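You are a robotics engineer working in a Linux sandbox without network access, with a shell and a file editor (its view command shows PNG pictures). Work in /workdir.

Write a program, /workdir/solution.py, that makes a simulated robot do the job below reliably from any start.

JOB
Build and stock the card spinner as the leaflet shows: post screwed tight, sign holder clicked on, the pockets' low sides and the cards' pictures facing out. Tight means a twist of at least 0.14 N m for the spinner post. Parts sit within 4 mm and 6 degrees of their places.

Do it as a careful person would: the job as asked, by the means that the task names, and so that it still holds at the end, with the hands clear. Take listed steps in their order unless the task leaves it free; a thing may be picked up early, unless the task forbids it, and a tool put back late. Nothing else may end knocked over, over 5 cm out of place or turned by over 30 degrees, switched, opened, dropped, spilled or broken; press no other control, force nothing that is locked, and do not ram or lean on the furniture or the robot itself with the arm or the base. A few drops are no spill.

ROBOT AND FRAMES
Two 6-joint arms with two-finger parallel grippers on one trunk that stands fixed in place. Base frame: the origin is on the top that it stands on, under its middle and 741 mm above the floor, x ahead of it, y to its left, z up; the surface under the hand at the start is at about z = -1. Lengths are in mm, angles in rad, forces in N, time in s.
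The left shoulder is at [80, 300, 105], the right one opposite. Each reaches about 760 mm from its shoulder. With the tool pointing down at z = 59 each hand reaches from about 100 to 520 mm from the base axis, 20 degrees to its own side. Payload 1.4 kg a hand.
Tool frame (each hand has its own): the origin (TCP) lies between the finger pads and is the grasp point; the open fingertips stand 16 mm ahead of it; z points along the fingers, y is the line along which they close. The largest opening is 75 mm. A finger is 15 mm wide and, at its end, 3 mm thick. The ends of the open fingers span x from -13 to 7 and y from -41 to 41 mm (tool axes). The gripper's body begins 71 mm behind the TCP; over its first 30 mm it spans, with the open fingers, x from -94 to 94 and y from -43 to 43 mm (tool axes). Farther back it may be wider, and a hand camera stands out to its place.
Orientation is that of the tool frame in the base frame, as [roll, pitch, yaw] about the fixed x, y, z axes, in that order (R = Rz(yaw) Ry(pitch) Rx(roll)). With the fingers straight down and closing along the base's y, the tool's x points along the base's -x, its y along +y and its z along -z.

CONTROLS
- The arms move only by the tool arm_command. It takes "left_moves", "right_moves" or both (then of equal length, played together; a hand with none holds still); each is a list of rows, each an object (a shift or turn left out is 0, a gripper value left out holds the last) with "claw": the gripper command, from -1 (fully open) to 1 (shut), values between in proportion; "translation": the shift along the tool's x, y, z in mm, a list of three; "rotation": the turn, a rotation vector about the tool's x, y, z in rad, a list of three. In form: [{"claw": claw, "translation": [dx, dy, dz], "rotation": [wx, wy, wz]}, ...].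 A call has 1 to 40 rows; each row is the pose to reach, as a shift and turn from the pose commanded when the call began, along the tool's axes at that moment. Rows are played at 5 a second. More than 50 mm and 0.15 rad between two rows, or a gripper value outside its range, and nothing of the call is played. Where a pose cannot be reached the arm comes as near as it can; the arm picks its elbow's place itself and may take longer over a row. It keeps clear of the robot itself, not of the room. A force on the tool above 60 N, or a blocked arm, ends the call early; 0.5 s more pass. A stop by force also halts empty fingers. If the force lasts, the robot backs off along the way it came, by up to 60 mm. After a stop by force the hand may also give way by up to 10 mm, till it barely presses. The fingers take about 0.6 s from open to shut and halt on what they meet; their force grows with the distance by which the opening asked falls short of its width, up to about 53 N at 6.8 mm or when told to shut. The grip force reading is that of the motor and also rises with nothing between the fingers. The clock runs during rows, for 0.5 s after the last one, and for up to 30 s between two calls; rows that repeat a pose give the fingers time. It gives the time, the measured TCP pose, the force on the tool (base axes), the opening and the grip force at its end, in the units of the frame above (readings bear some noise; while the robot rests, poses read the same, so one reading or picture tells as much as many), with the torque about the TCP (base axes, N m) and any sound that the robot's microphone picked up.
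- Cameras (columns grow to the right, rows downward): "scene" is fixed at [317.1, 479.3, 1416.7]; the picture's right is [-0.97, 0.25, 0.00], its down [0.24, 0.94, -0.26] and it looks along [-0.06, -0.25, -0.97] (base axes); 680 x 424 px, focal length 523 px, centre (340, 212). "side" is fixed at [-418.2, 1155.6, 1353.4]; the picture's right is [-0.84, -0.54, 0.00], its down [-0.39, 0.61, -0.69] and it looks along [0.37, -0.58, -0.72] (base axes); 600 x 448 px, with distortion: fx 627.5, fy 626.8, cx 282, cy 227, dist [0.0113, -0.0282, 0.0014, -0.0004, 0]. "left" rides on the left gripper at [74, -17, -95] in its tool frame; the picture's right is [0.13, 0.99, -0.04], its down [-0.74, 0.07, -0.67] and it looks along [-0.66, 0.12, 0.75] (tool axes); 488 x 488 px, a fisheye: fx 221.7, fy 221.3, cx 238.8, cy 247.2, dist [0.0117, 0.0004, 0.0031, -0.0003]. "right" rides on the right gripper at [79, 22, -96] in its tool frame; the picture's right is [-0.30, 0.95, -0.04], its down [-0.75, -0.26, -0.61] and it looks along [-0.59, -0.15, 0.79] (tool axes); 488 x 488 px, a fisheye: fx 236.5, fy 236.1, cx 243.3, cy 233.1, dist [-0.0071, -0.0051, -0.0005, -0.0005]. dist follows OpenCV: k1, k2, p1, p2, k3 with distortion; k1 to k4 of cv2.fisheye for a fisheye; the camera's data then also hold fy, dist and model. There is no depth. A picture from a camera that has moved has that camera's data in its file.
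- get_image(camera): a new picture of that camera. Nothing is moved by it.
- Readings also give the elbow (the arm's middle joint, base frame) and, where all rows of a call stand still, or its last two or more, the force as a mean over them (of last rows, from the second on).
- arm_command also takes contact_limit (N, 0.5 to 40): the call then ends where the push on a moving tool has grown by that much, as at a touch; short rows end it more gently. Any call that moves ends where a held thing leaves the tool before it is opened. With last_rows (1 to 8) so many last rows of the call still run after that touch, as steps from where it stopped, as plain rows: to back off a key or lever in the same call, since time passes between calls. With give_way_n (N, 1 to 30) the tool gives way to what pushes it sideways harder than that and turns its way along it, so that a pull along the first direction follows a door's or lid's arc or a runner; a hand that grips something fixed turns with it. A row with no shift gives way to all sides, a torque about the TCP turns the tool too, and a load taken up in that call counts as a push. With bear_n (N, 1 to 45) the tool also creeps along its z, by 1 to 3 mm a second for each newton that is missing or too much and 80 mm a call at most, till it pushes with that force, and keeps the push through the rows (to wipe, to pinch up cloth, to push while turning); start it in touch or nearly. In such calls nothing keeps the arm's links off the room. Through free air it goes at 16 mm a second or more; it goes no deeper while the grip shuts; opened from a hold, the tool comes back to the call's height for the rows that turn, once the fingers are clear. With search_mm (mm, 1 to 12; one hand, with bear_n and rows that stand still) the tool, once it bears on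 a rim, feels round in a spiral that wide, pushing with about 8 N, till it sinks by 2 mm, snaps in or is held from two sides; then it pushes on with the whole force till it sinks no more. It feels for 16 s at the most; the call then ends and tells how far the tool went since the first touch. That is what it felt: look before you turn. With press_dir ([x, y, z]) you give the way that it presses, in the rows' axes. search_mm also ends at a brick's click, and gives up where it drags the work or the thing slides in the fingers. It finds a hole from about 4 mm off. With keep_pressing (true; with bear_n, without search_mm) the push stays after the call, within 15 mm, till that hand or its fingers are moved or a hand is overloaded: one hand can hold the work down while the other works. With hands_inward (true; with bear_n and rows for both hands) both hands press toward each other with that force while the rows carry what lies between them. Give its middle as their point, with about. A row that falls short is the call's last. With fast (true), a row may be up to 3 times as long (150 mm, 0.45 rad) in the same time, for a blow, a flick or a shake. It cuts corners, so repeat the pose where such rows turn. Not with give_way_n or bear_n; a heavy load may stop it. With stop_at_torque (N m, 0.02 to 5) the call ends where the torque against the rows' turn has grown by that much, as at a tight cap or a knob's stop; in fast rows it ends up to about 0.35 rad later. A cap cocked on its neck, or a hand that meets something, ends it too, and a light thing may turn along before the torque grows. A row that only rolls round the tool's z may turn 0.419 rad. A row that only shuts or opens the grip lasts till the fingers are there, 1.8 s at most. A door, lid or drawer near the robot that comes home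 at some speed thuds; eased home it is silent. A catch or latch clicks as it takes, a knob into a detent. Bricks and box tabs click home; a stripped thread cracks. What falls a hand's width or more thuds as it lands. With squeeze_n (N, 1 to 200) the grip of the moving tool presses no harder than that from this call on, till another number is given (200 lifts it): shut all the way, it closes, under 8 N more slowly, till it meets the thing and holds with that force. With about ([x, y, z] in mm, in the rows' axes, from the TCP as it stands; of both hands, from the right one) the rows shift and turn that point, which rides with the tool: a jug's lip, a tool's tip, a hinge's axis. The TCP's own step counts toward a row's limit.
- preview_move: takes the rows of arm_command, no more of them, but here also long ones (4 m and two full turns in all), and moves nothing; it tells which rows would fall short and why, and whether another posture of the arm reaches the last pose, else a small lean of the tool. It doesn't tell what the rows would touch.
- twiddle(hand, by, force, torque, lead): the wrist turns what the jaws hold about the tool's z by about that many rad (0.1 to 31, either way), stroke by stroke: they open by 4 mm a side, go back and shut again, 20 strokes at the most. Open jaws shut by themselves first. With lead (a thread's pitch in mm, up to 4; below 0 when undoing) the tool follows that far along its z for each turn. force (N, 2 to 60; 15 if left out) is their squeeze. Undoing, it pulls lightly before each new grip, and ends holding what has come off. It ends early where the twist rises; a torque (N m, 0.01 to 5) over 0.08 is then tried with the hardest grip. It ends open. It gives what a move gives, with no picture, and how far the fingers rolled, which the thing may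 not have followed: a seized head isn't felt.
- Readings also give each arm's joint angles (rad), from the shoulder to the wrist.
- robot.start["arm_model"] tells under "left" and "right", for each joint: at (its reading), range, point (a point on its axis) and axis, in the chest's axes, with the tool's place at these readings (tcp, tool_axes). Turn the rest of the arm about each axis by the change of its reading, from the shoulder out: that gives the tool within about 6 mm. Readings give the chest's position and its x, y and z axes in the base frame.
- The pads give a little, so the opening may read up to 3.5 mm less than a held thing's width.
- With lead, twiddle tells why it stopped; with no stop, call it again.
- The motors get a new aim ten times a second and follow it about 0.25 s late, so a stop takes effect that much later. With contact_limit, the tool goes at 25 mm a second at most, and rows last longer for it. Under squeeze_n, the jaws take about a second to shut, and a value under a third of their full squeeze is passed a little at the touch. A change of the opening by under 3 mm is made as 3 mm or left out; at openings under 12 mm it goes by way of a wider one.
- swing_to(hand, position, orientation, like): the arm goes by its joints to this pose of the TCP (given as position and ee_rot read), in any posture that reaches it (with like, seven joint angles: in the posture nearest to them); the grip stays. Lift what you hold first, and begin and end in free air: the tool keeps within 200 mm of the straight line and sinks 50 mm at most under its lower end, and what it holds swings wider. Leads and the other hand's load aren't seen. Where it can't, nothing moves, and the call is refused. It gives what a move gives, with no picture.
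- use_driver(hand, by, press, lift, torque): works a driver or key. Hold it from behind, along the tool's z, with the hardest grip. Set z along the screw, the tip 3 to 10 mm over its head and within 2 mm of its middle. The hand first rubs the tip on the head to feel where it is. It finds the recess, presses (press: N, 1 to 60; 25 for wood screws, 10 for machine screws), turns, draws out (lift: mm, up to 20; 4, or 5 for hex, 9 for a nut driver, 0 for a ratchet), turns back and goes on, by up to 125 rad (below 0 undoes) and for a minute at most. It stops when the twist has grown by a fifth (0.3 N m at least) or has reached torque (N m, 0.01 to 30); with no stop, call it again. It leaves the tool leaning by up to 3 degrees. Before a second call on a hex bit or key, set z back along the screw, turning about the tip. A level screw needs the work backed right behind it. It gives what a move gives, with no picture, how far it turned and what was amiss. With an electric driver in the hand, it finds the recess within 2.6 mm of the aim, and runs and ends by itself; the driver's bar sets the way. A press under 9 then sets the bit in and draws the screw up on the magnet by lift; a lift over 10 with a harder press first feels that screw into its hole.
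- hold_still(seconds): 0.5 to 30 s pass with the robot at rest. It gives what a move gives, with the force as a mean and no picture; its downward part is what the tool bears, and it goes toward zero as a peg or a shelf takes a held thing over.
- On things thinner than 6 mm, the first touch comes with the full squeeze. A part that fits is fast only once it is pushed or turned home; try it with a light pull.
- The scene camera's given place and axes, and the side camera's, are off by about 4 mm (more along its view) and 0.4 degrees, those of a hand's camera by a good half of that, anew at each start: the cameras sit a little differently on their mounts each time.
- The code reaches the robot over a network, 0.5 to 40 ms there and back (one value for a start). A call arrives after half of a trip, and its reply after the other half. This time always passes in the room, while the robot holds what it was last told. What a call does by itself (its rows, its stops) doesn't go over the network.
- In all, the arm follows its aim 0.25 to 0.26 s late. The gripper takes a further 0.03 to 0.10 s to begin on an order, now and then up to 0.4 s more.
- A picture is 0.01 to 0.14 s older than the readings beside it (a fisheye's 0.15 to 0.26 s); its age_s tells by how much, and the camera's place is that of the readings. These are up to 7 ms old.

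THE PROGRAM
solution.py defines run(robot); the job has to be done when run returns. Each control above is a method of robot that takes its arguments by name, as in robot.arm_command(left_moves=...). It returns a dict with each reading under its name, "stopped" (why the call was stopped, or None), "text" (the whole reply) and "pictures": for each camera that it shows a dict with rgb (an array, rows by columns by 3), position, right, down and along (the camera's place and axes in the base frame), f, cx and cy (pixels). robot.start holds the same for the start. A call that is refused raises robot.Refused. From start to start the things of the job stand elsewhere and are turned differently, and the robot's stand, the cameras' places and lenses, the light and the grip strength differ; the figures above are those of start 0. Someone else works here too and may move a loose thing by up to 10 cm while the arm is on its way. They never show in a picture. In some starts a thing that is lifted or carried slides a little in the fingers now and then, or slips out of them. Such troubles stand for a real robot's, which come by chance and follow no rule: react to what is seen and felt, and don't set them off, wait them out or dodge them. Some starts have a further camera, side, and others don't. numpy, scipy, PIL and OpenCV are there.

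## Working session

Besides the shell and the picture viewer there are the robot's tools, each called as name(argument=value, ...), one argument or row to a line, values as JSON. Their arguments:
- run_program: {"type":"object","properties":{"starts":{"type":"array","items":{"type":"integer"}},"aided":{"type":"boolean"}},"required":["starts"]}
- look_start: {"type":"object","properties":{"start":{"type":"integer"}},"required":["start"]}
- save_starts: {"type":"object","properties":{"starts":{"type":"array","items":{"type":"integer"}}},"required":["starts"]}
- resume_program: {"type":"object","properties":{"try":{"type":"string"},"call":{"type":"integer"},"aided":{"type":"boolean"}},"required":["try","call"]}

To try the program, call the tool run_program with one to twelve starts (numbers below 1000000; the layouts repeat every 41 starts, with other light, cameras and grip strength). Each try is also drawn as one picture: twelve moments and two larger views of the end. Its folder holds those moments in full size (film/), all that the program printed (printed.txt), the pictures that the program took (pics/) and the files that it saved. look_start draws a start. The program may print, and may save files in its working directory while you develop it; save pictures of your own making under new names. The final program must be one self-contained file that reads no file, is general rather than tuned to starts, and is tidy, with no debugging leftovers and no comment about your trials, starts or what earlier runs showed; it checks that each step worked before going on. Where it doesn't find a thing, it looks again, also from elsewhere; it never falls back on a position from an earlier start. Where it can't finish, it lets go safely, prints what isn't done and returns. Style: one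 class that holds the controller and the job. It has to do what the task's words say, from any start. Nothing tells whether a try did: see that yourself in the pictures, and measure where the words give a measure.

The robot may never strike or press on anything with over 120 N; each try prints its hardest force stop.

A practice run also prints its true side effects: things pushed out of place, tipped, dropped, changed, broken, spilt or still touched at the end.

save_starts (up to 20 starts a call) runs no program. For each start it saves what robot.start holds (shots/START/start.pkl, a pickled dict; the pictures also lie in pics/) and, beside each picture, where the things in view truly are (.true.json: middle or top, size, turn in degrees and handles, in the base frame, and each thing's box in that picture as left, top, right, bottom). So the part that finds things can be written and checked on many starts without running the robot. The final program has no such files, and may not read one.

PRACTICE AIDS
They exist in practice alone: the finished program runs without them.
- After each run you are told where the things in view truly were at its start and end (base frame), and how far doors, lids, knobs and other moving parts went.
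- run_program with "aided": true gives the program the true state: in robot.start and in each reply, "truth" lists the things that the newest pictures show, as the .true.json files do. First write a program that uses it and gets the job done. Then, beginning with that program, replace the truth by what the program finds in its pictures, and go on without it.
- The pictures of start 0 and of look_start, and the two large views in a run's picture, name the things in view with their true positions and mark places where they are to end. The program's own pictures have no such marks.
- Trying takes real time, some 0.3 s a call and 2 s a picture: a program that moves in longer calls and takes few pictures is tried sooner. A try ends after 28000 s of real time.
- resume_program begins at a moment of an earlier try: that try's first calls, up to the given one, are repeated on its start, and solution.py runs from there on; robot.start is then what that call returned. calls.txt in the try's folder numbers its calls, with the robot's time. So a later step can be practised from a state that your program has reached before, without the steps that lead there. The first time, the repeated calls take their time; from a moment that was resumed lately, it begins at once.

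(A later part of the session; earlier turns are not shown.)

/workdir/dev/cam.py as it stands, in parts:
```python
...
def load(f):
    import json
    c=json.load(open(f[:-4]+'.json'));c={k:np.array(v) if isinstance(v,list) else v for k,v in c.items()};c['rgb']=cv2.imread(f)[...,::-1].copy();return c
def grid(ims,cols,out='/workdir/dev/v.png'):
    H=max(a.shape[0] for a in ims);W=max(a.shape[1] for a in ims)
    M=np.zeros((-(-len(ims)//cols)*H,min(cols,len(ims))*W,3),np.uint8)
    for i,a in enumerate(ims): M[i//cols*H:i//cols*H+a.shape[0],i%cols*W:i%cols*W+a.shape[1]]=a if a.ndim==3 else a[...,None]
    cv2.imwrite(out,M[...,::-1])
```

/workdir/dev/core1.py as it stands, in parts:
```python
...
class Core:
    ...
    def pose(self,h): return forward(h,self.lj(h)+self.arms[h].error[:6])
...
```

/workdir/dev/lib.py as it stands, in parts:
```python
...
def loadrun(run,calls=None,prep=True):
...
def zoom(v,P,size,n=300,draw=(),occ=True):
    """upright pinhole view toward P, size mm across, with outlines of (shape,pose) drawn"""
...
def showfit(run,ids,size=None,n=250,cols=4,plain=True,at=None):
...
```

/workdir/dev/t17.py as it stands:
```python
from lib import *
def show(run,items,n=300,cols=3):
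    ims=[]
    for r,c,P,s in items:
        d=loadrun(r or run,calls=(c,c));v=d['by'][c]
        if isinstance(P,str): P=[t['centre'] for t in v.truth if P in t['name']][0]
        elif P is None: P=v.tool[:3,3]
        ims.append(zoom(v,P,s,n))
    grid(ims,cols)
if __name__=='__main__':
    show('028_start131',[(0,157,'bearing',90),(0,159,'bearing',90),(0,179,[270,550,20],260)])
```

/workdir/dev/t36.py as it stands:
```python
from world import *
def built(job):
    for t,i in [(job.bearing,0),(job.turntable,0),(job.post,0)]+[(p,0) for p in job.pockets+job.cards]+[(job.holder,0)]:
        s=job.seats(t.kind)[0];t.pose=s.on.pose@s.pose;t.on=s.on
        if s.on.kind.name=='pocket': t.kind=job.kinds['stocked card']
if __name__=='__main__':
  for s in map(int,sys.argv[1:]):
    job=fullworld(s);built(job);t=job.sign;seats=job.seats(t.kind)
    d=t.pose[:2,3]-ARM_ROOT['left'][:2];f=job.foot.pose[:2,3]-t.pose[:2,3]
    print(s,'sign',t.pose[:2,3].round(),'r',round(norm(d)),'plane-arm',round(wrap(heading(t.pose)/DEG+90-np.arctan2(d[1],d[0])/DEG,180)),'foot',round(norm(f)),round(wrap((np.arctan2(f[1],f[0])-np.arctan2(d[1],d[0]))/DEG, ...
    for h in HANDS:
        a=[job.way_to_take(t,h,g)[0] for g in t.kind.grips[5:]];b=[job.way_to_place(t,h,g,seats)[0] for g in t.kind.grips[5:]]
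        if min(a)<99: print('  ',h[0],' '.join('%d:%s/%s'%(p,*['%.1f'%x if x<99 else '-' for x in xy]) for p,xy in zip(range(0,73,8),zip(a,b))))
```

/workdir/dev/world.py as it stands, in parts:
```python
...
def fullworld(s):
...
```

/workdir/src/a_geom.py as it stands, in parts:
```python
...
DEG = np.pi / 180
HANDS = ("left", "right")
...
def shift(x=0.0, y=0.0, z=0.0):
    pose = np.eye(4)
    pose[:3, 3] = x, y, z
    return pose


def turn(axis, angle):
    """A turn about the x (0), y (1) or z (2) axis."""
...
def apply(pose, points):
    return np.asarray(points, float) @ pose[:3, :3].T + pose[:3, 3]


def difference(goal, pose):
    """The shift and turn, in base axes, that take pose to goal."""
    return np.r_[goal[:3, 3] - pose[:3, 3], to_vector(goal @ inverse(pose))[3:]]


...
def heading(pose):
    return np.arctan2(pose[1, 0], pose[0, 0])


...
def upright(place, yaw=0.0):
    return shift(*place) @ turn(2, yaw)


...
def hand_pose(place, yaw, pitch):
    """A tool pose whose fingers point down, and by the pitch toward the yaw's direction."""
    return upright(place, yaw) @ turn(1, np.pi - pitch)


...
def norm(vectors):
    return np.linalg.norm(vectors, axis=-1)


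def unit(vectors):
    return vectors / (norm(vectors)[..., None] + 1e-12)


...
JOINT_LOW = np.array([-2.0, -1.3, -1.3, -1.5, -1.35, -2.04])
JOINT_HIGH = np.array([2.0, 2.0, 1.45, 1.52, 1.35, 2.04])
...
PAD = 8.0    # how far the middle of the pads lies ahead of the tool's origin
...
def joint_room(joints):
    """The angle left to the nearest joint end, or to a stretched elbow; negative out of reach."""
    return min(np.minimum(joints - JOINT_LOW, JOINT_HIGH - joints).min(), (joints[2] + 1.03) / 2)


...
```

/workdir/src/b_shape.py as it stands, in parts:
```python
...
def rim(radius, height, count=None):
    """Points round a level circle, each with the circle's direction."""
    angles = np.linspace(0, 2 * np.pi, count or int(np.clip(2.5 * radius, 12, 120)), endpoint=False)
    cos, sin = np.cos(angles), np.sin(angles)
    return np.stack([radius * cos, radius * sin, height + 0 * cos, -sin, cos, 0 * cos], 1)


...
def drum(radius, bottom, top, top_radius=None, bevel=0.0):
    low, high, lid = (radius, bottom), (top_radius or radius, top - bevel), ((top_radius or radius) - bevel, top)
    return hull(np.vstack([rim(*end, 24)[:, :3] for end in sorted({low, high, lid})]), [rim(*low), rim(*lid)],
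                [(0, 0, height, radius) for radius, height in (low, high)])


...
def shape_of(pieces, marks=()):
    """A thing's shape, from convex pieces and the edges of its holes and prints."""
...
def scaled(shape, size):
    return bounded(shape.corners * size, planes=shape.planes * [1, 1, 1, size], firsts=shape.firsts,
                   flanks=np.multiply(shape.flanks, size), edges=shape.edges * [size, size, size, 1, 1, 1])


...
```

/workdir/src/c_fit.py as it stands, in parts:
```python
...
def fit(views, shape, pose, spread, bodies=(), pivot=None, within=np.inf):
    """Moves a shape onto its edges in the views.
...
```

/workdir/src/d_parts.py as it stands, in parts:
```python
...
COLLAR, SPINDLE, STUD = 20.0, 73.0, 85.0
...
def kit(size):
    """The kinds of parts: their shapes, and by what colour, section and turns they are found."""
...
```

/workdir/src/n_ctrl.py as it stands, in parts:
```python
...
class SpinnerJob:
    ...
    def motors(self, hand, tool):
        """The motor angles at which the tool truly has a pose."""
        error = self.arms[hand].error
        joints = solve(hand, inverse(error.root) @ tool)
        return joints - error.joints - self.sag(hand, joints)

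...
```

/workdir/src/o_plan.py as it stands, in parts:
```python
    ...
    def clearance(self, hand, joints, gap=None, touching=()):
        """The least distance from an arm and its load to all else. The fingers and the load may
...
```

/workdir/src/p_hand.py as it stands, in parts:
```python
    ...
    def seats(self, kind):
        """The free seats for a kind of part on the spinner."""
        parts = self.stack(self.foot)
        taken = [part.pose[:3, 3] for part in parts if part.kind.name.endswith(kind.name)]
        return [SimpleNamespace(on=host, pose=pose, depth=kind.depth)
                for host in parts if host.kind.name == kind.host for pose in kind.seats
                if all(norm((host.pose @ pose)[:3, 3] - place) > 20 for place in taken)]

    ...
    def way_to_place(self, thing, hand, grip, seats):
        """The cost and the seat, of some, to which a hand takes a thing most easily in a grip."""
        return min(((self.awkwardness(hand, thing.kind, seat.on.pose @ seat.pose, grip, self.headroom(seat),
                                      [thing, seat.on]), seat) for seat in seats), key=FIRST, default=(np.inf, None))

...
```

```bash
cd /workdir/dev; export OMP_NUM_THREADS=1 OPENBLAS_NUM_THREADS=1; cat > t37.py <<'E'
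from t36 import *
for s in map(int,sys.argv[1:]):
    job=fullworld(s);built(job);t=job.sign;seats=job.seats(t.kind)
    def cell(h,tool):
        j=job.motors(h,tool)
        return ' J%d%5.2f'%(np.argmin(np.minimum(j-JOINT_LOW,JOINT_HIGH-j)),joint_room(j)) if joint_room(j)<.03 else ' %4.0f/%-2d'%(job.clearance(h,j,17,[t]),job.why)
    P=(-72,-56,-40,-32,-24,24,32,40,56,72)
    G=[hand_pose(job.size*np.array([0,0,46]),90*DEG,p*DEG)@shift(z=-PAD) for p in P]
    for h in HANDS:
        for a in (0,np.pi):
            o=''.join(cell(h,t.pose@turn(2,a)@g) for g in G)
            if '/' in o: print(s,h[0],o)
        o=''.join(' %7.1f'%job.way_to_place(t,h,g,seats)[0] for g in G)
        if '.' in o: print(s,'P',o)
E
python3 t37.py 11 16 30 31 40 28
```

```text
11 l  J3-0.34 J3-0.09   24/0    30/6    11/6    -1/12   -3/12   -8/15  -34/10 J5-0.20
11 l   -45/0   -26/10  -46/17  -39/17  -36/14    6/6  J5-0.03 J5-0.15 J5-0.42 J5-0.73
11 P      2.2     0.7     1.1     inf     inf     inf     0.7     0.4     0.0     0.0
11 r  J3-1.02 J3-0.81 J3-0.60 J3-0.49 J3-0.38 J2-0.10 J2-0.10 J2-0.10 J2-0.09  -35/0 
11 P      inf     inf     inf     inf     inf     inf     inf     inf     1.8     0.5
16 l  J3-0.23  -46/10  -43/10  -32/10  -25/11  -15/7    -2/6    11/6  J3-0.21 J3-0.64
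16 l  J3-0.57 J3-0.19   25/0    28/7    18/6   -16/7   -14/9   -17/11  -39/11 J3-0.31
16 P      1.8     0.5     1.0     inf     inf     inf     0.8     0.5     0.0     0.0
30 l   -40/0   -25/17  -38/17  -31/9   -35/12 J5-0.16 J5-0.26 J5-0.36 J5-0.59 J5-0.83
30 l  J3-0.57 J3-0.30 J3-0.05   35/6    16/6    -7/12   -7/13   -7/14  -32/14  -40/0 
30 P      2.4     0.3     0.6     inf     inf     1.3     0.4     0.1     0.0     0.0
30 r  J3-1.02 J3-0.81 J3-0.60 J3-0.49 J3-0.38 J2-0.10 J2-0.10 J2-0.10 J2-0.09  -41/0 
30 P      inf     inf     inf     inf     inf     inf     inf     inf     0.9     0.3
31 l   -52/17  -40/10  -32/11  -37/10  -26/9  J5-0.09 J5-0.19 J5-0.30 J5-0.54 J5-0.80
31 l  J3-0.47 J3-0.22 J3 0.00   42/0    43/5   -10/8   -10/9   -12/9   -27/10  -37/0 
31 P      1.4     0.4     inf     inf     inf     inf     0.8     0.3     0.0     0.0
31 P      inf     inf     inf     inf     inf     inf     inf     inf     inf     0.9
40 l   -40/0   -36/12  -35/11  -28/11  -21/10 J5-0.23 J5-0.32 J5-0.42 J5-0.64 J5-0.86
40 l  J3-0.56 J3-0.30 J3-0.06   38/0    43/5   -20/9   -21/10  -19/6   -17/15  -40/0 
40 P      2.5     0.6     inf     inf     inf     1.2     0.2     0.0     0.0     0.2
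28 l  J3-0.61 J3-0.29 J3-0.04   12/6    10/6    -4/7    -7/9    -8/9   -22/10  -33/0 
28 l   -38/0   -24/10  -35/9   -32/10  -17/10   -8/7  J5-0.05 J5-0.16 J5-0.41 J5-0.72
28 P      2.4     1.1     inf     inf     inf     inf     inf     1.0     0.3     0.0
28 r  J3-1.00 J3-0.81 J3-0.62 J3-0.52 J3-0.42   -4/7    -7/7    -8/7   -16/8   -39/0 
28 P      2.6     0.9     2.3     inf     inf     inf     1.2     0.8     0.1     0.0
```

```bash
cd /workdir; dev/tt 041_start241 "MOVE|MISHAP|SPIN|route.*None" 120; echo; dev/cl 041_start245 150 | sed -n '/MOVE bearing/,$p' | grep -v "follow<travel" | head -90
```

```text
MOVE bearing left 0.37 to foot pitch -8 0. 0. 11. call 107 t 192.8
MOVE turntable left 0 to foot pitch 0 0. 0. 26. call 158 t 294.6
MOVE post left 0.27 to foot pitch 24 0. 0. 83. call 211 t 381.6
MOVE pocket left 0.15 to turntable pitch 16 -4. 0. 51. call 490 t 778.5
MOVE pocket left 0.19 to turntable pitch 16 -4. 0. 51. call 536 t 865.0
MOVE pocket left 0.22 to turntable pitch 16 -4. 0. 51. call 577 t 942.4
SPIN left pocket -84 -84.0
route left None 0.05 -0.06 0.31 1.41 0.42 -1.77
MISHAP there is no way to the pocket call 622
route left None -1.41 -0.68 0.39 1.37 0.36 0.77
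route left None -1.68 -0.79 0.58 1.48 0.79 -1.18
SPIN left pocket -84 -84.0
MOVE pocket left 0.39 to turntable pitch 16 -4. 0. 51. call 657 t 1144.3
MISHAP there is no way for the pocket call 669
MOVE pocket left 1.48 to turntable pitch 16 -4. 0. 49. call 678 t 1188.4
SPIN left pocket -60 -60.0
MOVE pocket left 1.56 to turntable pitch 8 -4. 0. 51. call 726 t 1306.7
route left None -1.02 -0.33 0.61 1.15 -0.05 0.31
MISHAP there is no way to the pocket call 726
MOVE pocket left 1.54 to turntable pitch 8 -4. 0. 51. call 744 t 1351.2
route left None -1.02 -0.33 0.61 1.15 -0.05 0.31
MISHAP there is no way to the pocket call 744
MOVE pocket left 1.57 to turntable pitch 8 -4. 0. 51. call 769 t 1409.5
route left None -1.02 -0.33 0.61 1.16 -0.05 0.31
MISHAP there is no way to the pocket call 769

MOVE bearing left 0.01 to foot pitch 0 0 0 11 call 108
fit 24 bearing 111 share 0.69 73 d -1.6 0.4 0.2 -0 0 -0 err -7.3 1.8 -2.6 tilt 0.0/0
 settle -1.6 -0.7 -0.1 0.1 -0.1 -0.6 bias -1.6 -0.7 -0.1
 114 l take_hold 4 40.3 506.6 25.9 lag -0.2 0.4 2.2 F -1 0 1 Tz -0.01 gap 52.9 0.1
 settle 1.8 0.6 -0.9 1.1 0.1 -0.3 -0 0.2 0 bias 0.9 -0 -1.2
 118 l move_fingers<take_hold 4 41.8 507 19.8 lag -0.4 0.2 1.2 F -1 0 0 Tz -0.02 gap 34 36.9
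 119 l lift 6 41.8 505.9 36.1 lag -0.5 -0.7 -2.4 F 0 0 -1 Tz -0.04 gap 34 36.9
fit 25 bearing 123 125 share 0.53 122 d -0.5 0.8 0.7 0 0.1 -0 err -6.3 2.8 -3.3 tilt 0.3/0
fit 26 bearing 123 125 share 0.4 0.42 0.4 0.48 0.39 0.37 0.47 0.53 0.46 0.39 0.34 0.46 0.49 0.37 0.29 0.33 0.45 0.45 0.35 0.29 0.23 0.24 0.27 0.29 0.2
 settle 0.2 -0.6 -1.1 0.4 -0.3 -0 bias 0.2 -0.6 -1.1
fit 27 bearing 129 131 share 0.52 112 d -0.3 -0.3 0.3 0 0 0 err -7.1 2.8 -3 tilt 0.2/0
fit 28 bearing 129 131 share 0.36 0.35 0.38 0.48 0.43 0.34 0.47 0.52 0.45 0.37 0.32 0.47 0.49 0.35 0.32 0.3 0.29 0.28 0.32 0.27 0.26 0.26 0.3 0.26 0.2
 132 l enter 2 244.1 397.5 101.5 lag -0.2 0.4 -1.1 F -1 0 -2 Tz 0.02 gap 34 36.6
 133 l enter 2 243.9 397.3 100.4 lag -0.3 0.2 0.8 F 0 2 1 Tz -0.02 gap 34 36.6
 134 l enter 2 243.8 397.2 98.1 lag -0.6 0.2 1.5 F 0 1 0 Tz -0.01 gap 34 37.2
 135 l enter 2 244 396.7 95.5 lag -0.6 -0.7 1.9 F 0 0 0 Tz 0.01 gap 34 36.9
 136 l enter 2 245.2 397.5 92.5 lag 0.3 0.2 1.9 F 0 -1 0 Tz 0.02 gap 34 36.6
 137 l enter 2 244.7 397.1 89 lag 0.3 0 1.4 F 1 -1 1 Tz 0.01 gap 34 36.8
 138 l enter 2 244.7 397 85.7 lag 0.5 -0.4 1.1 F 0 -1 0 Tz -0.01 gap 34 37.1
 139 l enter 2 244.6 396.9 83.2 lag 0.5 -0.3 1.6 F -1 0 0 Tz 0.01 gap 34 36.5
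 140 l enter 2 244 396.7 80.5 lag -0.1 -0.4 1.9 F 0 0 0 Tz -0.02 gap 34 37.2
 141 l enter 2 244.7 397.2 78.9 lag 0.6 -0.1 3.3 F 1 0 4 Tz 0.01 gap 34 37.1
 142 l enter 2 244.7 397.2 78.7 lag 0.9 -0.5 6.1 F 0 2 8 Tz 0.02 gap 34 37.6
 143 l enter<insert 1 244.1 397.4 78.5 lag 0.5 -0.6 5.9 F -2 -1 6 Tz -0.04 gap 34 37
PECK bearing 0.6 -0.1 -0.1 0.1 44.3 aim 39.49 mouth 49.32
 144 l slide_home 2 244.6 396.9 78.7 lag 0.8 -0.6 8.3 F 0 -1 7 Tz -0.03 gap 34.4 12.2
ROCK 44.45 0.65 0.01 44.45
 145 l slide_home 4 244.4 398.5 78.6 lag 0.8 0.3 8.1 F -1 3 9 Tz -0.03 gap 34.4 12
ROCK 44.39 -0.23 1.05 44.39
 146 l slide_home 6 244.8 395.7 78.9 lag 0.8 -1.3 8.5 F 0 0 5 Tz 0.03 gap 34.4 11.6
ROCK 44.68 1.55 -0.85 44.68
 147 l slide_home 2 245.5 396.4 78.9 lag 1.5 -0.7 8.1 F 0 0 8 Tz -0.01 gap 34.4 13
ROCK 44.66 1.81 -0.05 44.66
 148 l slide_home 5 245 398.2 78.5 lag 1.4 0 7.8 F -2 -1 6 Tz -0.03 gap 34.4 12.5
ROCK 44.27 0.54 1.12 44.27
 149 l slide_home 6 245.5 396.4 78.8 lag 1.6 -0.6 8.5 F -2 -1 7 Tz 0.03 gap 34.4 12.4
 150 l slide_home 2 245.1 396.7 78.5 lag 1.4 -0.7 7.9 F -1 -1 9 Tz 0.04 gap 34.4 12.1
 151 l slide_home 2 245 397 78.3 lag 1.4 -0.7 8 F -1 1 12 Tz 0.02 gap 34.4 12.1
 152 l slide_home 2 244.7 396.8 78.1 lag 1 -0.6 8 F 0 0 14 Tz 0 gap 34.4 12.2
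HOME 0.8 0 43.9 9.6
 153 l let_go<carry_out 3 245.2 396.5 78.8 lag 1.5 -1.2 8.6 F -1 1 6 Tz 0.02 gap 34.4 12.8
 154 l let_go<carry_out 1 245.3 396.2 79.1 lag 0.7 -0.8 3.2 F -1 -1 3 Tz -0.04 gap 34.4 12.9
 155 l move_fingers<let_go 4 245.5 396 78 lag 0.7 -0.6 2.1 F 0 0 1 Tz 0.03 gap 52.4 0
 156 l let_go 5 245.5 396.3 95 lag 0.8 -0.1 -2.5 F 0 -1 0 Tz 0.01 gap 52.4 0.1
fit 29 bearing 158 160 share 0.2 97 d 0.1 0.1 -0.8 0.1 0 0 err -5.5 2.3 -44.1 tilt 0.1/29
fit 30 bearing 158 160 share 0.18 0.17 0.15 0.13 0.24 0.25 0.27 0.28 0.3 0.32 0.15 0.12 0.15 148 d 2.8 -0.9 -3.9 -0 0.4 -0 err -3.6 0 2.9 tilt 0.4/29
DONE bearing 0.32 148 0.32 2.8 -0.9 46.1 -0 0.4 -0 err -5.6 2.2 -43.2 tilt 0.0/29 set
 settle 0.4 -0.4 -1.4 bias 0 0 0
 167 l take_hold 4 245.6 395.4 84.9 lag -0.2 0.1 1.7 F 0 1 1 Tz -0.01 gap 52.4 0.1
 settle 0.9 -0 -1.5 -0.6 -0.6 -0.1 -0.4 -0.6 0 bias 0.5 -0.5 -1.5
 171 l move_fingers<take_hold 4 242.3 398.3 78.2 lag -4.1 3.5 0.5 F -1 2 2 Tz 0.06 gap 24.1 33.3
MISHAP the bearing is not between the fingers call 171
STATE mishap171 171
 172 l move_fingers<recover 4 243.3 397.5 78.9 lag -3 2.5 1.2 F 0 0 0 Tz 0.02 gap 38.2 0.1
 173 r move_fingers<recover 4 239.9 -297.3 297.9 lag 2.4 0.2 1.3 F 1 -1 0 Tz 0.01 gap 75 0
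seek foot array243.53 395.96 -4.82 0 0 0.45 0.37
TRACE foot 0.45 0.45
FOUND foot 0.45 1283 -0.5 -1.4 -0.3 -0 -0 0 err -3.5 -0 -0.3 tilt 0.0/0
STATE bearing1 192
Traceback most recent call last:
 raise RuntimeError"a part does not go home"
RuntimeError: a part does not go home

STATE fail 192
```

```bash
cd /workdir/dev; rm -f v.png; python3 - <<'E'
from t17 import *
d=loadrun('041_start245',prep=False)
for v in d['by'].values():
    if v.call>105: print(v.call,v.hand,[(t['name'][-7:],t['centre'],t['yaw'],t['tilt']) for t in v.truth or [] if 'bearing' in t['name'] or 'foot' in t['name']])
P=[244,397,68]
show('041_start245',[(0,129,P,100),(0,131,P,100),(0,158,P,100),(0,160,P,100),(0,177,P,100),(0,180,P,100)])
E
```

```text
107 right [('bearing', [49.0, 505.0, 8.0], -131.0, 0)]
111 left [('bearing', [49.0, 505.0, 8.0], -131.0, 0)]
123 left [('bearing', [248.0, 394.0, 94.0], -161.0, 0), ('er foot', [247.0, 396.0, 35.0], -109.0, 0)]
125 right [('bearing', [248.0, 394.0, 94.0], -161.0, 0), ('er foot', [247.0, 396.0, 35.0], -109.0, 0)]
129 left [('bearing', [250.0, 395.0, 88.0], -161.0, 0), ('er foot', [247.0, 396.0, 35.0], -109.0, 0)]
131 right [('bearing', [250.0, 395.0, 88.0], -161.0, 0), ('er foot', [247.0, 396.0, 35.0], -109.0, 0)]
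158 left [('bearing', [249.0, 395.0, 62.0], -165.0, 29), ('er foot', [247.0, 396.0, 35.0], -109.0, 0)]
160 right [('bearing', [249.0, 395.0, 62.0], -165.0, 29), ('er foot', [247.0, 396.0, 35.0], -109.0, 0)]
165 left [('bearing', [249.0, 395.0, 62.0], -165.0, 29), ('er foot', [247.0, 396.0, 35.0], -109.0, 0)]
177 left [('bearing', [249.0, 394.0, 62.0], -165.0, 30), ('er foot', [247.0, 396.0, 35.0], -109.0, 0)]
180 left [('bearing', [249.0, 394.0, 62.0], -165.0, 30)]
183 left [('bearing', [249.0, 394.0, 62.0], -165.0, 30), ('er foot', [247.0, 396.0, 35.0], -109.0, 0)]
186 left [('bearing', [249.0, 394.0, 62.0], -165.0, 30)]
189 right [('bearing', [249.0, 394.0, 62.0], -165.0, 30)]
192 right [('bearing', [249.0, 394.0, 62.0], -165.0, 30)]
```

View /workdir/dev/v.png

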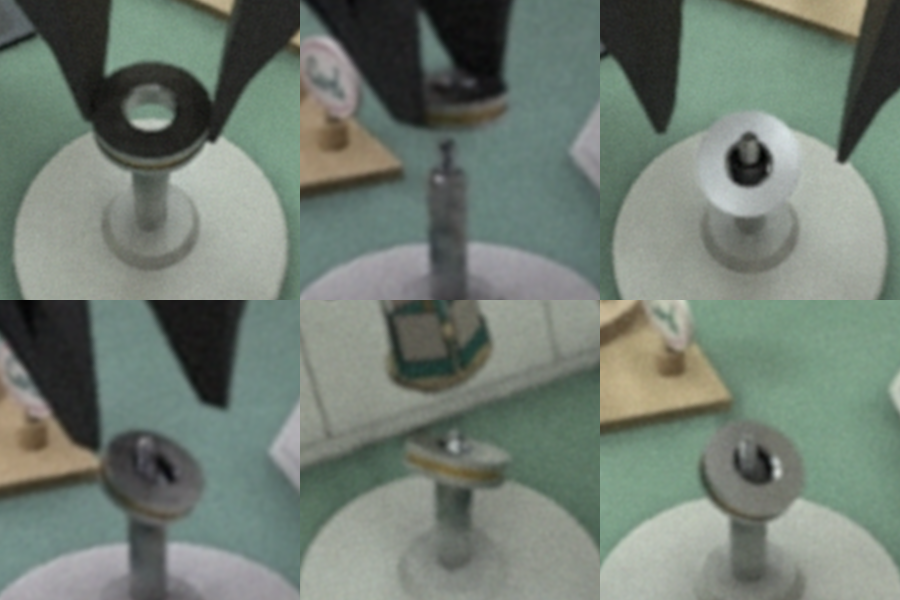

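```bash
cd /workdir; dev/seg 041_start245 119 132 170 | grep -v "^fit 2[68]"; dev/tt 041_start245 "world|LEVEL|^left|^right" 130 | head -12; sed -n '/^def fit/,/^def /p' src/c_fit.py; cd dev; rm -f v.png; python3 -c "
from lib import *
showfit('041_start245',[24,27],size=70,n=260,cols=4)"
```

```text
 119 l lift 6 41.8 505.9 36.1 lag -0.5 -0.7 -2.4 F 0 0 -1 gap 34 36.9
 120 l follow<travel 17 242.7 396.9 105.7 lag -0.3 0.1 0.1 F 0 1 0 gap 34 36.9
 121 r follow<travel 18 289.7 231.8 197 lag 1.3 -2.7 4.6 F 0 2 0 gap 75 0.2
stack 123 125 0.66 0.54 0.66 251 moved -0 0.7 0 -0 err -3.8 1.2 0 tilt 0.0/0
 anchor left 0.66 251 0 -0 -0
 anchor left 0.54 90 -0.2 0 0 
 anchor right 0.59 311 0.1 0.5 2.3
 anchor right 0.6 125 0.1 0.1 0.2
stack own err -3.6 1.2 0 tilt 0.0/0 anchor
fit 25 bearing 123 125 share 0.53 122 d -0.5 0.8 0.7 0 0.1 -0 err -6.3 2.8 -3.3 tilt 0.3/0
 settle 0.2 -0.6 -1.1 0.4 -0.3 -0 bias 0.2 -0.6 -1.1
stack 129 131 0.68 0.54 0.68 239 moved -0.3 0.5 0 -0 err -3.9 1.7 0.1 tilt 0.0/0
 anchor left 0.68 239 -0 0 -0.1
 anchor left 0.52 79 -0.1 0 0 
 anchor right 0.59 311 -0 0.7 2.5
 anchor right 0.64 117 0.1 0 0.1
stack own err -3.7 1.6 0.2 tilt 0.0/0 anchor
fit 27 bearing 129 131 share 0.52 112 d -0.3 -0.3 0.3 0 0 0 err -7.1 2.8 -3 tilt 0.2/0
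 132 l enter 2 244.1 397.5 101.5 lag -0.2 0.4 -1.1 F -1 0 -2 gap 34 36.6
left -0.12 0.48 0.17 0.31 1.29 -1.8 1.8 -0.05 3.16 2.74 -0.87 -2.66 4887
right 0.11 -0.64 0.27 4.14 0.23 0.02 18.52 0.05 -6.41 1.25 2.69 -3.97 4887
left -0.17 0.66 -0.19 0.56 1.11 -1.82 1.5 0.03 2.21 3.12 -0.9 -2.81 12030
right 0.21 -0.74 0.21 4.53 0.42 0.26 19.86 -0.03 -7.09 0.9 3.1 -4.16 12030
LEVEL 1.62 -0.05 1.17 0.06 1.82 0.08 1.52 -0.3 
 world turntable 65.7 656.1 3.2 3 err -4.3 0.1 -0.3 yaw -0 tilt 0.0/0
 world foot 243.2 396.5 -4.5 0 err -3.8 0.5 0. tilt 0.0/0
 world rack 225.5 170.5 -7.3 16 
 world post 117.8 553.3 3.1 0 err -5.2 0.3 -0.1 tilt 0.0/0
 world holder 92.1 524.5 3.7 0 err -4.9 0.5 0. tilt 0.0/0
 world bearing 43.3 506.4 0.6 0 err -5.7 1.4 -2.7 tilt 0.0/0
 world sign 189.4 572.7 3. 31 err -4.6 0.7 -0.7 yaw -0 tilt 0.0/0
def fit(views, shape, pose, spread, bodies=(), pivot=None, within=np.inf):
    """Moves a shape onto its edges in the views.

    The spread tells how far it may shift and turn, in the frame of the pivot (its own, if none is
    given), and grow; only edges within a distance of the pivot count. The result holds the pose,
    the growth, and the share of the outline that lies on edges."""
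    spread, total, rng = np.maximum(spread, 1e-6), np.zeros(7), np.random.default_rng(0)
    start, bodies = pose if pivot is None else pivot, list(bodies)
    axes, local = start[:3, :3], inverse(start) @ pose
    span = 2 * (spread[:3].max() + spread[3:].max() * shape.reach / 2)
    for width in (1.0, 0.4, 0.15, 0.0, 0.0):
        found = [find_edges(view, shape, pose, bodies, width * span + abs(total[6]) * shape.reach)
                 for view in views]
        found = [np.concatenate(each) for each in zip(*found)]
        points, slopes, offsets, strengths = (each[norm(found[0] - start[:3, 3]) < within] for each in found)
        levers, slopes = (points - apply(start, total[:3])) @ axes, slopes @ axes
        jacobian = np.hstack([slopes, np.cross(levers, slopes), (levers * slopes).sum(1)[:, None]])
        offsets = offsets - jacobian[:, 6:] * total[6]
        blur = np.maximum(0.8, 0.3 * width * norm(jacobian * spread))[:, None]
        step = np.zeros(7)
        if width:
            some = rng.permutation(len(points))[:500]
            tries = np.vstack([step, rng.normal(size=(500, 7)) * spread * width])
            misses = ((tries @ jacobian[some].T)[..., None] - offsets[some]) / blur[some]
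            scores = (strengths[some] / (1 + misses ** 2)).max(2).sum(1)
            step = tries[np.argmax(scores * (1 - 0.004 * norm((total + tries) / spread) ** 2))]
        for tolerance in np.geomspace(1.3, 0.7, 6):
            misses = offsets - (jacobian @ step)[:, None]
            weights = strengths * np.exp(-0.5 * (misses / (tolerance * blur)) ** 2)
            share = weights.max(1).sum() / (len(points) + 1)
            weights *= strengths / (weights.sum(1)[:, None] + 0.15) / (2 * blur) ** 2
            normal = jacobian.T * weights.sum(1) @ jacobian + np.diag(spread ** -2)
            step = step + np.linalg.solve(normal, jacobian.T @ (weights * misses).sum(1)
                                          - (total + step) / spread ** 2)
        total = total + step
        pose = start @ to_pose(total) @ local
    return SimpleNamespace(pose=pose, growth=total[6], share=share, count=len(points), change=total)


# ---------------------------------------------------------------------------- finding

def ramp(values, zero, one):
```

View /workdir/dev/v.png

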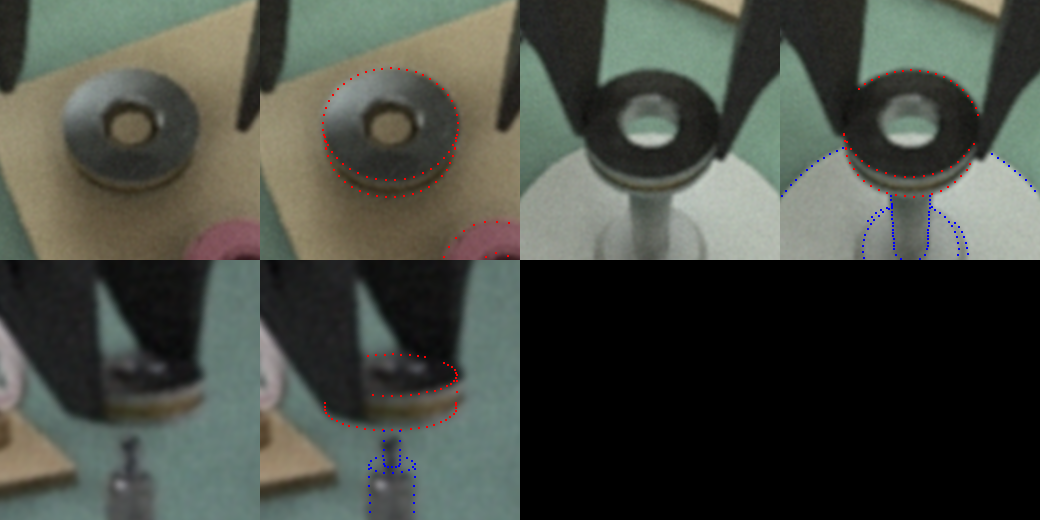

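```bash
cd /workdir; sed -n '1,125p' src/b_shape.py; sed -n '/^def find_edges/,/^def fit/p' src/c_fit.py; sed -n '6,16p;31,42p;55,63p' dev/lib.py
```

```text
# ---------------------------------------------------------------------------- shapes

def stroke(start, end, spacing=2.5):
    """Points along a straight edge, each with the edge's direction."""
    start, way = np.asarray(start, float), np.subtract(end, start)
    count = int(np.clip(norm(way) / spacing, 1, 24))
    points = start + (np.arange(count)[:, None] + 0.5) / count * way
    return np.hstack([points, np.tile(unit(way), (count, 1))])


def rim(radius, height, count=None):
    """Points round a level circle, each with the circle's direction."""
    angles = np.linspace(0, 2 * np.pi, count or int(np.clip(2.5 * radius, 12, 120)), endpoint=False)
    cos, sin = np.cos(angles), np.sin(angles)
    return np.stack([radius * cos, radius * sin, height + 0 * cos, -sin, cos, 0 * cos], 1)


def frame(xs, ys, height):
    """Points round a level rectangle, each with its side's direction."""
    corners = [(xs[i], ys[j], height) for i, j in ((0, 0), (0, 1), (1, 1), (1, 0))]
    return np.vstack([stroke(corners[i - 1], corners[i]) for i in range(4)])


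def moved(pose, edges):
    return np.hstack([apply(pose, edges[:, :3]), unit(edges[:, 3:] @ pose[:3, :3].T)])


def hull(corners, edges=(), flank=None):
    """A convex piece: the planes that bound it, its edges and, if it is round, its flank: the middle
    and the radius at each end."""
    planes = np.unique(ConvexHull(corners).equations.round(5), axis=0)
    return SimpleNamespace(planes=planes, corners=np.asarray(corners, float), edges=list(edges),
                           flank=flank)


def box(xs, ys, zs):
    corners = np.array(list(itertools.product(xs, ys, zs)), float)
    return hull(corners, [stroke(a, b) for a, b in itertools.combinations(corners, 2)
                          if (a != b).sum() == 1])


def drum(radius, bottom, top, top_radius=None, bevel=0.0):
    low, high, lid = (radius, bottom), (top_radius or radius, top - bevel), ((top_radius or radius) - bevel, top)
    return hull(np.vstack([rim(*end, 24)[:, :3] for end in sorted({low, high, lid})]), [rim(*low), rim(*lid)],
                [(0, 0, height, radius) for radius, height in (low, high)])


def bounded(corners, **fields):
    """A shape with the ball that holds its corners."""
    middle = (corners.min(0) + corners.max(0)) / 2
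    return SimpleNamespace(corners=corners, middle=middle, reach=norm(corners - middle).max(), **fields)


def shape_of(pieces, marks=()):
    """A thing's shape, from convex pieces and the edges of its holes and prints."""
    shape = bounded(np.vstack([piece.corners for piece in pieces]),
                    planes=np.vstack([piece.planes for piece in pieces]),
                    firsts=np.cumsum([0] + [len(piece.planes) for piece in pieces[:-1]]),
                    flanks=[piece.flank for piece in pieces if piece.flank])
    edges = np.vstack([np.zeros((0, 6))] + [edge for piece in pieces for edge in piece.edges])
    edges = edges[np.unique(edges[:, :3].round(1), axis=0, return_index=True)[1]]
    across = unit(np.cross(edges[:, 3:], [0.3, 0.5, 0.8]))
    solid = sum(distance_to(shape, edges[:, :3] + np.cos(angle) * across
                            + np.sin(angle) * np.cross(across, edges[:, 3:])) < 0
                for angle in np.arange(12) * np.pi / 6)
    shape.edges = np.vstack([edges[(solid != 6) & (solid != 12)], *marks])    # without the seams
    return shape


def scaled(shape, size):
    return bounded(shape.corners * size, planes=shape.planes * [1, 1, 1, size], firsts=shape.firsts,
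                   flanks=np.multiply(shape.flanks, size), edges=shape.edges * [size, size, size, 1, 1, 1])


def joined(bodies):
    """One shape for several posed ones."""
    starts = np.cumsum([0] + [len(shape.planes) for shape, _ in bodies])
    return bounded(np.vstack([apply(pose, shape.corners) for shape, pose in bodies]),
                   planes=np.vstack([shape.planes @ inverse(pose) for shape, pose in bodies]),
                   firsts=np.concatenate([shape.firsts + at for (shape, _), at in zip(bodies, starts)]),
                   flanks=[np.c_[apply(pose, flank[:, :3]), flank[:, 3]]
                           for shape, pose in bodies for flank in shape.flanks],
                   edges=np.vstack([moved(pose, shape.edges) for shape, pose in bodies]))


def distance_to(shape, points):
    """How far outside a shape points lie that are given in its frame."""
    outside = points @ shape.planes[:, :3].T + shape.planes[:, 3]
    return np.maximum.reduceat(outside, shape.firsts, axis=-1).min(-1)


def hidden(points, eye, bodies):
    """Which points cannot be seen from the eye for the bodies, each a shape and its pose."""
    result = np.zeros(len(points), bool)
    ways, lengths = unit(points - eye), norm(points - eye)
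    for shape, pose in bodies:
        middle = apply(pose, shape.middle) - eye
        near = ~result & (norm(ways * np.clip(ways @ middle, 0, lengths)[:, None] - middle) < shape.reach)
        if near.any():
            outside = shape.planes[:, :3] @ apply(inverse(pose), eye) + shape.planes[:, 3] + 0.1
            slope = ways[near] @ pose[:3, :3] @ shape.planes[:, :3].T + 1e-9
            crossing = -outside / slope
            enter = np.maximum.reduceat(np.where(slope < 0, crossing, 0), shape.firsts, axis=1)
            leave = np.minimum.reduceat(np.where(slope > 0, crossing, np.inf), shape.firsts, axis=1)
            result[near] = (enter < np.minimum(leave, lengths[near, None])).any(1)
    return result


def outline(shape, eye):
    """A shape's edges and the silhouettes of its round pieces, for an eye in its frame."""
    edges = [shape.edges]
    for flank in shape.flanks:
        (low, high), radii = flank[:, :3], flank[:, 3]
        part = (eye - low) @ (high - low) / norm(high - low) ** 2
        out = eye - low - part * (high - low)
        cosine = (radii[0] + part * (radii[1] - radii[0])) / (norm(out) + 1e-9)
        for side in (-1, 1) if abs(cosine) < 1 else ():
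            way = cosine * unit(out) + side * np.sqrt(1 - cosine ** 2) * unit(np.cross(high - low, out))
            edges.append(stroke(low + radii[0] * way, high + radii[1] * way))
    return np.vstack(edges)


# A finger's sections: their z, how far they reach back along x, and their thickness.
def find_edges(view, shape, pose, bodies, span):
    """The picture's strongest edges within a span (mm) across the outline of a posed shape.

    For each point of the outline it gives the point, its shift in the picture per mm that it
    moves, and the edges' offsets (pixels) and strengths."""
    edges = distinct_edges(view, shape, pose, bodies)
    pixels = pixels_of(view, edges[:, :3])
    slopes = pixels_of(view, edges[:, None, :3] + np.eye(3)) - pixels[:, None]
    along = unit(np.einsum("ni,nij->nj", edges[:, 3:], slopes))
    across = along[:, ::-1] * [1, -1]
    slopes = np.einsum("nij,nj->ni", slopes, across)
    reach = min(3 + np.ceil(span * norm(slopes).max(initial=0)), 30)
    steps = np.arange(-reach - 1, reach + 1.1, 0.5)
    lines = pixels[:, None] + steps[:, None] * across[:, None]
    tones = sum(sample(view.tones, lines + side * along[:, None]) for side in (-1, 0, 1)) / 3
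    change = tones[:, 2:] - tones[:, :-2]
    grey = change.mean(2)
    change = np.hypot(grey, 1.5 * norm(change - grey[..., None]))
    before, at, after = change[:, :-2], change[:, 1:-1], change[:, 2:]
    peaks = at * (at > before) * (at >= after) * (sample(view.shown, lines[:, 2:-2]) > 0.5)
    offsets = steps[2:-2] + np.clip(0.25 * (after - before) / (2 * at - before - after + 1e-9), -1, 1)
    strengths = peaks ** 2 / (peaks ** 2 + 0.035 ** 2)
    best = np.argsort(-strengths * (1 - 0.3 * abs(offsets) / reach), axis=1)[:, :5]
    return (edges[:, :3], slopes, np.take_along_axis(offsets, best, 1),
            np.take_along_axis(strengths, best, 1))


def fit(views, shape, pose, spread, bodies=(), pivot=None, within=np.inf):
def loadrun(run,calls=None,prep=True):
    run=glob.glob(f'/workdir/runs/{run}')[0]
    d=pickle.load(open(run+'/log.pkl','rb'));V=[];job=d['job']=fakejob(d)
    F=sorted((int(f.split('/')[-1].split('_')[0]),f) for f in glob.glob(run+'/pics/*.png') if 'left' in f or 'right' in f)[-len(d['views']):]
    for v,(_,f) in zip(d['views'],F):
        if calls and not calls[0]<=v['call']<=calls[1]: continue
        v=SimpleNamespace(**v);v.rgb=cv2.imread(f)[...,::-1].copy()
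        if prep: prepare(v)
        v.pose0=v.pose;job.situate(v);v.tool=true_pose(v.hand,v.joints,d['err'][v.hand]);V.append(v)
    d['views']=V;d['by']={v.call:v for v in V}
    return d
def zoom(v,P,size,n=300,draw=(),occ=True):
    """upright pinhole view toward P, size mm across, with outlines of (shape,pose) drawn"""
    e=v.pose[:3,3];a=unit(np.array(P)-e);r=unit(np.cross(a,UP));d=np.cross(a,r);D=norm(np.array(P)-e);res=size/n
    X,Y=np.meshgrid((np.arange(n)-n/2)*res,(np.arange(n)-n/2)*res)
    uv=pixels_of(v,np.array(P)+X[...,None]*r+Y[...,None]*d).astype(np.float32);im=cv2.remap(v.rgb,uv[...,0],uv[...,1],cv2.INTER_LANCZOS4)
    for k,(s,T) in enumerate(draw):
        E=moved(T,outline(s,apply(inverse(T),e)))[:,:3]
        if occ: E=E[in_sight(v,E,list(draw))]
        E=E-e
        for x,y in zip(E@r/(E@a)*D/res+n/2,E@d/(E@a)*D/res+n/2):
            if 0<=x<n-1 and 0<=y<n-1: im[int(y):int(y)+2,int(x):int(x)+2]=[(255,0,0),(0,0,255),(255,255,0)][k%3]
    return im
def showfit(run,ids,size=None,n=250,cols=4,plain=True,at=None):
    run=glob.glob(f'/workdir/runs/{run}')[0].split('/')[-1];X=pickle.load(open(f'/workdir/runs/{run}/log.pkl','rb'))['extra'];ims=[]
    for i in ids:
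        x=X[i];d=loadrun(run,calls=(min(x['calls']),max(x['calls'])));K=kit(x['size']);s=K[x['name']].shape
        for c in x['calls'][:2]:
            v=d['by'][c];P=apply(x['pose'],s.middle if at is None else at)
            if plain: ims.append(zoom(v,P,size or 3*s.reach,n))
            ims.append(zoom(v,P,size or 3*s.reach,n,draw=[(s,x['pose'])]+[(K[k].shape,p) for k,p in x['others'] if norm(p[:3,3]-P)<170]))
    grid(ims,cols)
```

```bash
cd /workdir; sed -n '/^def distinct_edges/,/^def find_edges/p' src/c_fit.py | head -30; cd dev; rm -f v.png; cat > t38.py <<'E'
from lib import *
S=[]
for run in sorted(glob.glob('/workdir/runs/0[234]*_start*')):
    try: X=pickle.load(open(run+'/log.pkl','rb'))
    except Exception: continue
    by={v['call']:v for v in X['views']}
    for i,x in enumerate(X['extra']):
        if x['name']=='bearing' and len(x['calls'])==2 and x['pivot'] is not None:
            e=by[x['calls'][1]]['pose'][:3,3]-x['pose'][:3,3]
            S.append((round(norm(e)),round(np.arcsin(e[2]/norm(e))/DEG),run.split('/')[-1],i));break
S.sort();print(len(S),S[:8]);pickle.dump(S,open('bear.pkl','wb'))
ims=[]
for _,_,run,i in S[:8]:
    x=pickle.load(open(f'/workdir/runs/{run}/log.pkl','rb'))['extra'][i];c=x['calls'][1];v=loadrun(run,(c,c))['by'][c]
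    ims.append(zoom(v,apply(x['pose'],[0,0,4]),50,250))
grid(ims,4)
E
python3 t38.py
```

```text
def distinct_edges(view, shape, pose, bodies):
    """The visible outline of a posed shape, less the creases that blur into its silhouette."""
    eye = view.pose[:3, 3]
    edges = moved(pose, outline(shape, apply(inverse(pose), eye)))
    edges = edges[in_sight(view, edges[:, :3], bodies + [(shape, pose)])]
    sights = edges[:, :3] - eye
    across = unit(np.cross(sights, edges[:, 3:]))

    def flanked(by):
        return np.all([hidden(eye + 2 * (sights + side * by * across), eye, [(shape, pose)])
                       for side in (-1, 1)], 0)

    return edges[~flanked(0.3) | flanked(2.2 * norm(sights)[:, None] / view.lens.focal[0])]


def find_edges(view, shape, pose, bodies, span):
27 [(226, 21, '041_start238', 25), (251, 29, '031_start204', 25), (266, 16, '031_start191', 25), (277, 12, '041_start239', 25), (279, 19, '028_start127', 21), (280, 22, '027_start126', 21), (289, 21, '027_start127', 21), (290, 16, '028_start133', 21)]
```

View /workdir/dev/v.png

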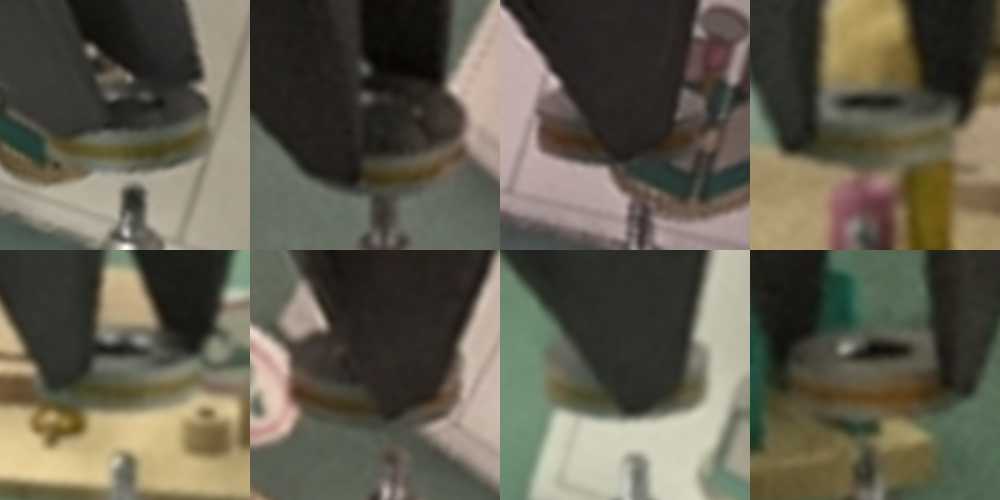

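```bash
cd /workdir/dev; export OMP_NUM_THREADS=1 OPENBLAS_NUM_THREADS=1; cat > t39.py <<'E'
from lib import *
S=pickle.load(open('bear.pkl','rb'))
D=[]
for _,_,run,i in S:
    x=pickle.load(open(f'/workdir/runs/{run}/log.pkl','rb'))['extra'][i];d=loadrun(run,(min(x['calls']),max(x['calls'])));V=[d['by'][c] for c in x['calls']]
    T={t['name']:np.array(t['centre']) for v in V for t in v.truth or [] if 'centre' in t}
    if 'spinner foot' not in T or 'thrust bearing' not in T or T['thrust bearing'][2]<50: continue
    K=kit(x['size']);foot=[p for k,p in x['others'] if k=='foot'][0];mouth=foot@shift(z=STUD*x['size'])
    for v in V:
        for sp,w in((2,np.inf),(2,np.inf),(.6,65)):
            f=fit([v],K['foot'].shape,foot,[sp]*3+[0]*4,[],mouth,w);v.pose=shift(*difference(foot,f.pose)[:3])@v.pose
    true=upright(apply(foot,K['foot'].shape.middle)+T['thrust bearing']-T['spinner foot']-[0,0,5*x['size']],heading(x['pose']))
    D.append((run,V,x,true,[(K['foot'].shape,foot)]))
pickle.dump(D,open('/tmp/beard.pkl','wb'));print(len(D))
E
python3 t39.py; cat > t40.py <<'E'
from lib import *
D=pickle.load(open('/tmp/beard.pkl','rb'))
M={'A':shape_of([drum(19.1,0,10)]),
'hole':shape_of([drum(19.1,0,10)],[rim(7.6,10)]),
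'band':shape_of([drum(19.1,0,10)],[rim(19.1,3.3),rim(19.1,6.7)]),
'both':shape_of([drum(19.1,0,10)],[rim(7.6,10),rim(19.1,3.3),rim(19.1,6.7)]),
'both3':shape_of([drum(19.1,0,10)],[rim(7.6,10),rim(19.1,3.),rim(19.1,7)]),
'both8':shape_of([drum(19.1,0,10)],[rim(8.2,10),rim(19.1,3.3),rim(19.1,6.7)]),
}
for n,s in M.items():
    E=[];B=[];Sh=[]
    for run,V,x,true,bod in D:
        ray=unit(true[:3,3]-V[0].pose[:3,3])
        F=[fit(V,scaled(s,x['size']),shift(*o*ray)@true,[1.5,1,1.5,.006,.025,.006,0],bod,shift(*(true[:3,3]-x['pose'][:3,3]))@x['pivot']) for o in(-5,0,5)]
        h=unit(ray*[1,1,0]);e=[[(f.pose[:3,3]-true[:3,3])@h,(f.pose[:3,3]-true[:3,3])[2]] for f in F];E.append(e);B.append(e[int(np.argmax([f.share for f in F]))]);Sh.append(F[1].share)
    E=np.array(E);B=np.array(B)
    print(n,'share %.3f'%np.mean(Sh),'mean',E[...,0].mean(0),'rms',np.sqrt((E[...,0]**2).mean(0)),'best: mean',B.mean(0),'rms',np.sqrt((B**2).mean(0)),'max',abs(B).max(0))
E
python3 t40.py
```

```text
27
A share 0.504 mean [-2.22  0.62  3.46] rms [2.74 0.9  3.66] best: mean [ 1.88 -1.37] rms [2.54 1.97] max [5.15 4.88]
hole share 0.489 mean [-2.41  0.59  3.1 ] rms [2.77 0.87 3.42] best: mean [ 1.36 -1.15] rms [1.95 1.72] max [4.78 4.02]
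band share 0.526 mean [-1.67  0.56  2.97] rms [2.37 0.89 3.3 ] best: mean [ 1.35 -0.81] rms [2.02 1.42] max [5.31 3.68]
both share 0.509 mean [-1.61  0.54  3.22] rms [2.29 0.85 3.54] best: mean [ 1.5  -1.05] rms [2.29 1.85] max [6.16 5.18]
both3 share 0.487 mean [-2.02  0.61  3.42] rms [2.56 0.93 3.79] best: mean [ 1.01 -0.8 ] rms [1.67 1.5 ] max [4.62 5.15]
both8 share 0.518 mean [-1.69  0.64  3.23] rms [2.34 0.87 3.55] best: mean [ 1.44 -1.05] rms [2.17 1.89] max [6.22 5.22]
```

```bash
cd /workdir; for r in runs/0[234]*_start*; do grep -E "world (post|holder|bearing|sign|turntable|foot)" $r/trace.txt 2>/dev/null | python3 -c "
import sys,re
L={l.split()[1]:[float(x) for x in re.search(r'err \[(.*?)\]',l).group(1).split()] for l in sys.stdin if 'err' in l}
if 'post' in L: print('$r'[5:],*['%s %4.1f'%(k[:4],L[k][2]-L['post'][2]) for k in ('bearing','holder','sign','turntable') if k in L])"; done | sort -k3 -n | awk 'NR<=7||NR>=24'
```

```text
031_start153 bear -6.1 hold -3.4 sign  3.2 turn  4.4
041_start245 bear -2.6 hold  0.1 sign -0.6 turn -0.2
031_start198 bear -2.5 hold  0.7 sign  1.4 turn  0.3
031_start204 bear -0.6 hold -0.8 sign -2.8 turn -0.9
031_start192 bear -0.5 hold  0.4 sign  0.6 turn -1.2
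031_start175 bear -0.4 hold  0.4 sign  1.6 turn  0.0
031_start131 bear  0.0 hold -0.2 sign  1.1 turn -0.8
027_start127 bear  1.7 hold  1.6 sign  0.2 turn  0.1
028_start127 bear  1.8 hold  1.8 sign  0.4 turn -0.2
028_start150 bear  1.8 hold  1.3 sign  0.4 turn  0.0
028_start131 bear  1.9 hold  1.4 sign  0.5 turn  0.2
028_start138 bear  1.9 hold  1.3 sign  0.4 turn  0.1
028_start145 bear  1.9 hold  1.6 sign -0.9 turn -1.0
027_start125 bear  2.1 hold  1.6 sign  0.1 turn  0.8
027_start131 bear  2.2 hold  1.7 sign  0.6 turn  0.5
028_start169 bear  2.2 hold  2.0 sign -0.4 turn -0.7
028_start159 bear  2.3 hold  2.3 sign  0.0 turn  0.7
027_start124 bear  2.4 hold  0.3 sign  0.6 turn  0.1
027_start126 bear  2.5 hold  2.9 sign  0.4 turn  1.1
```

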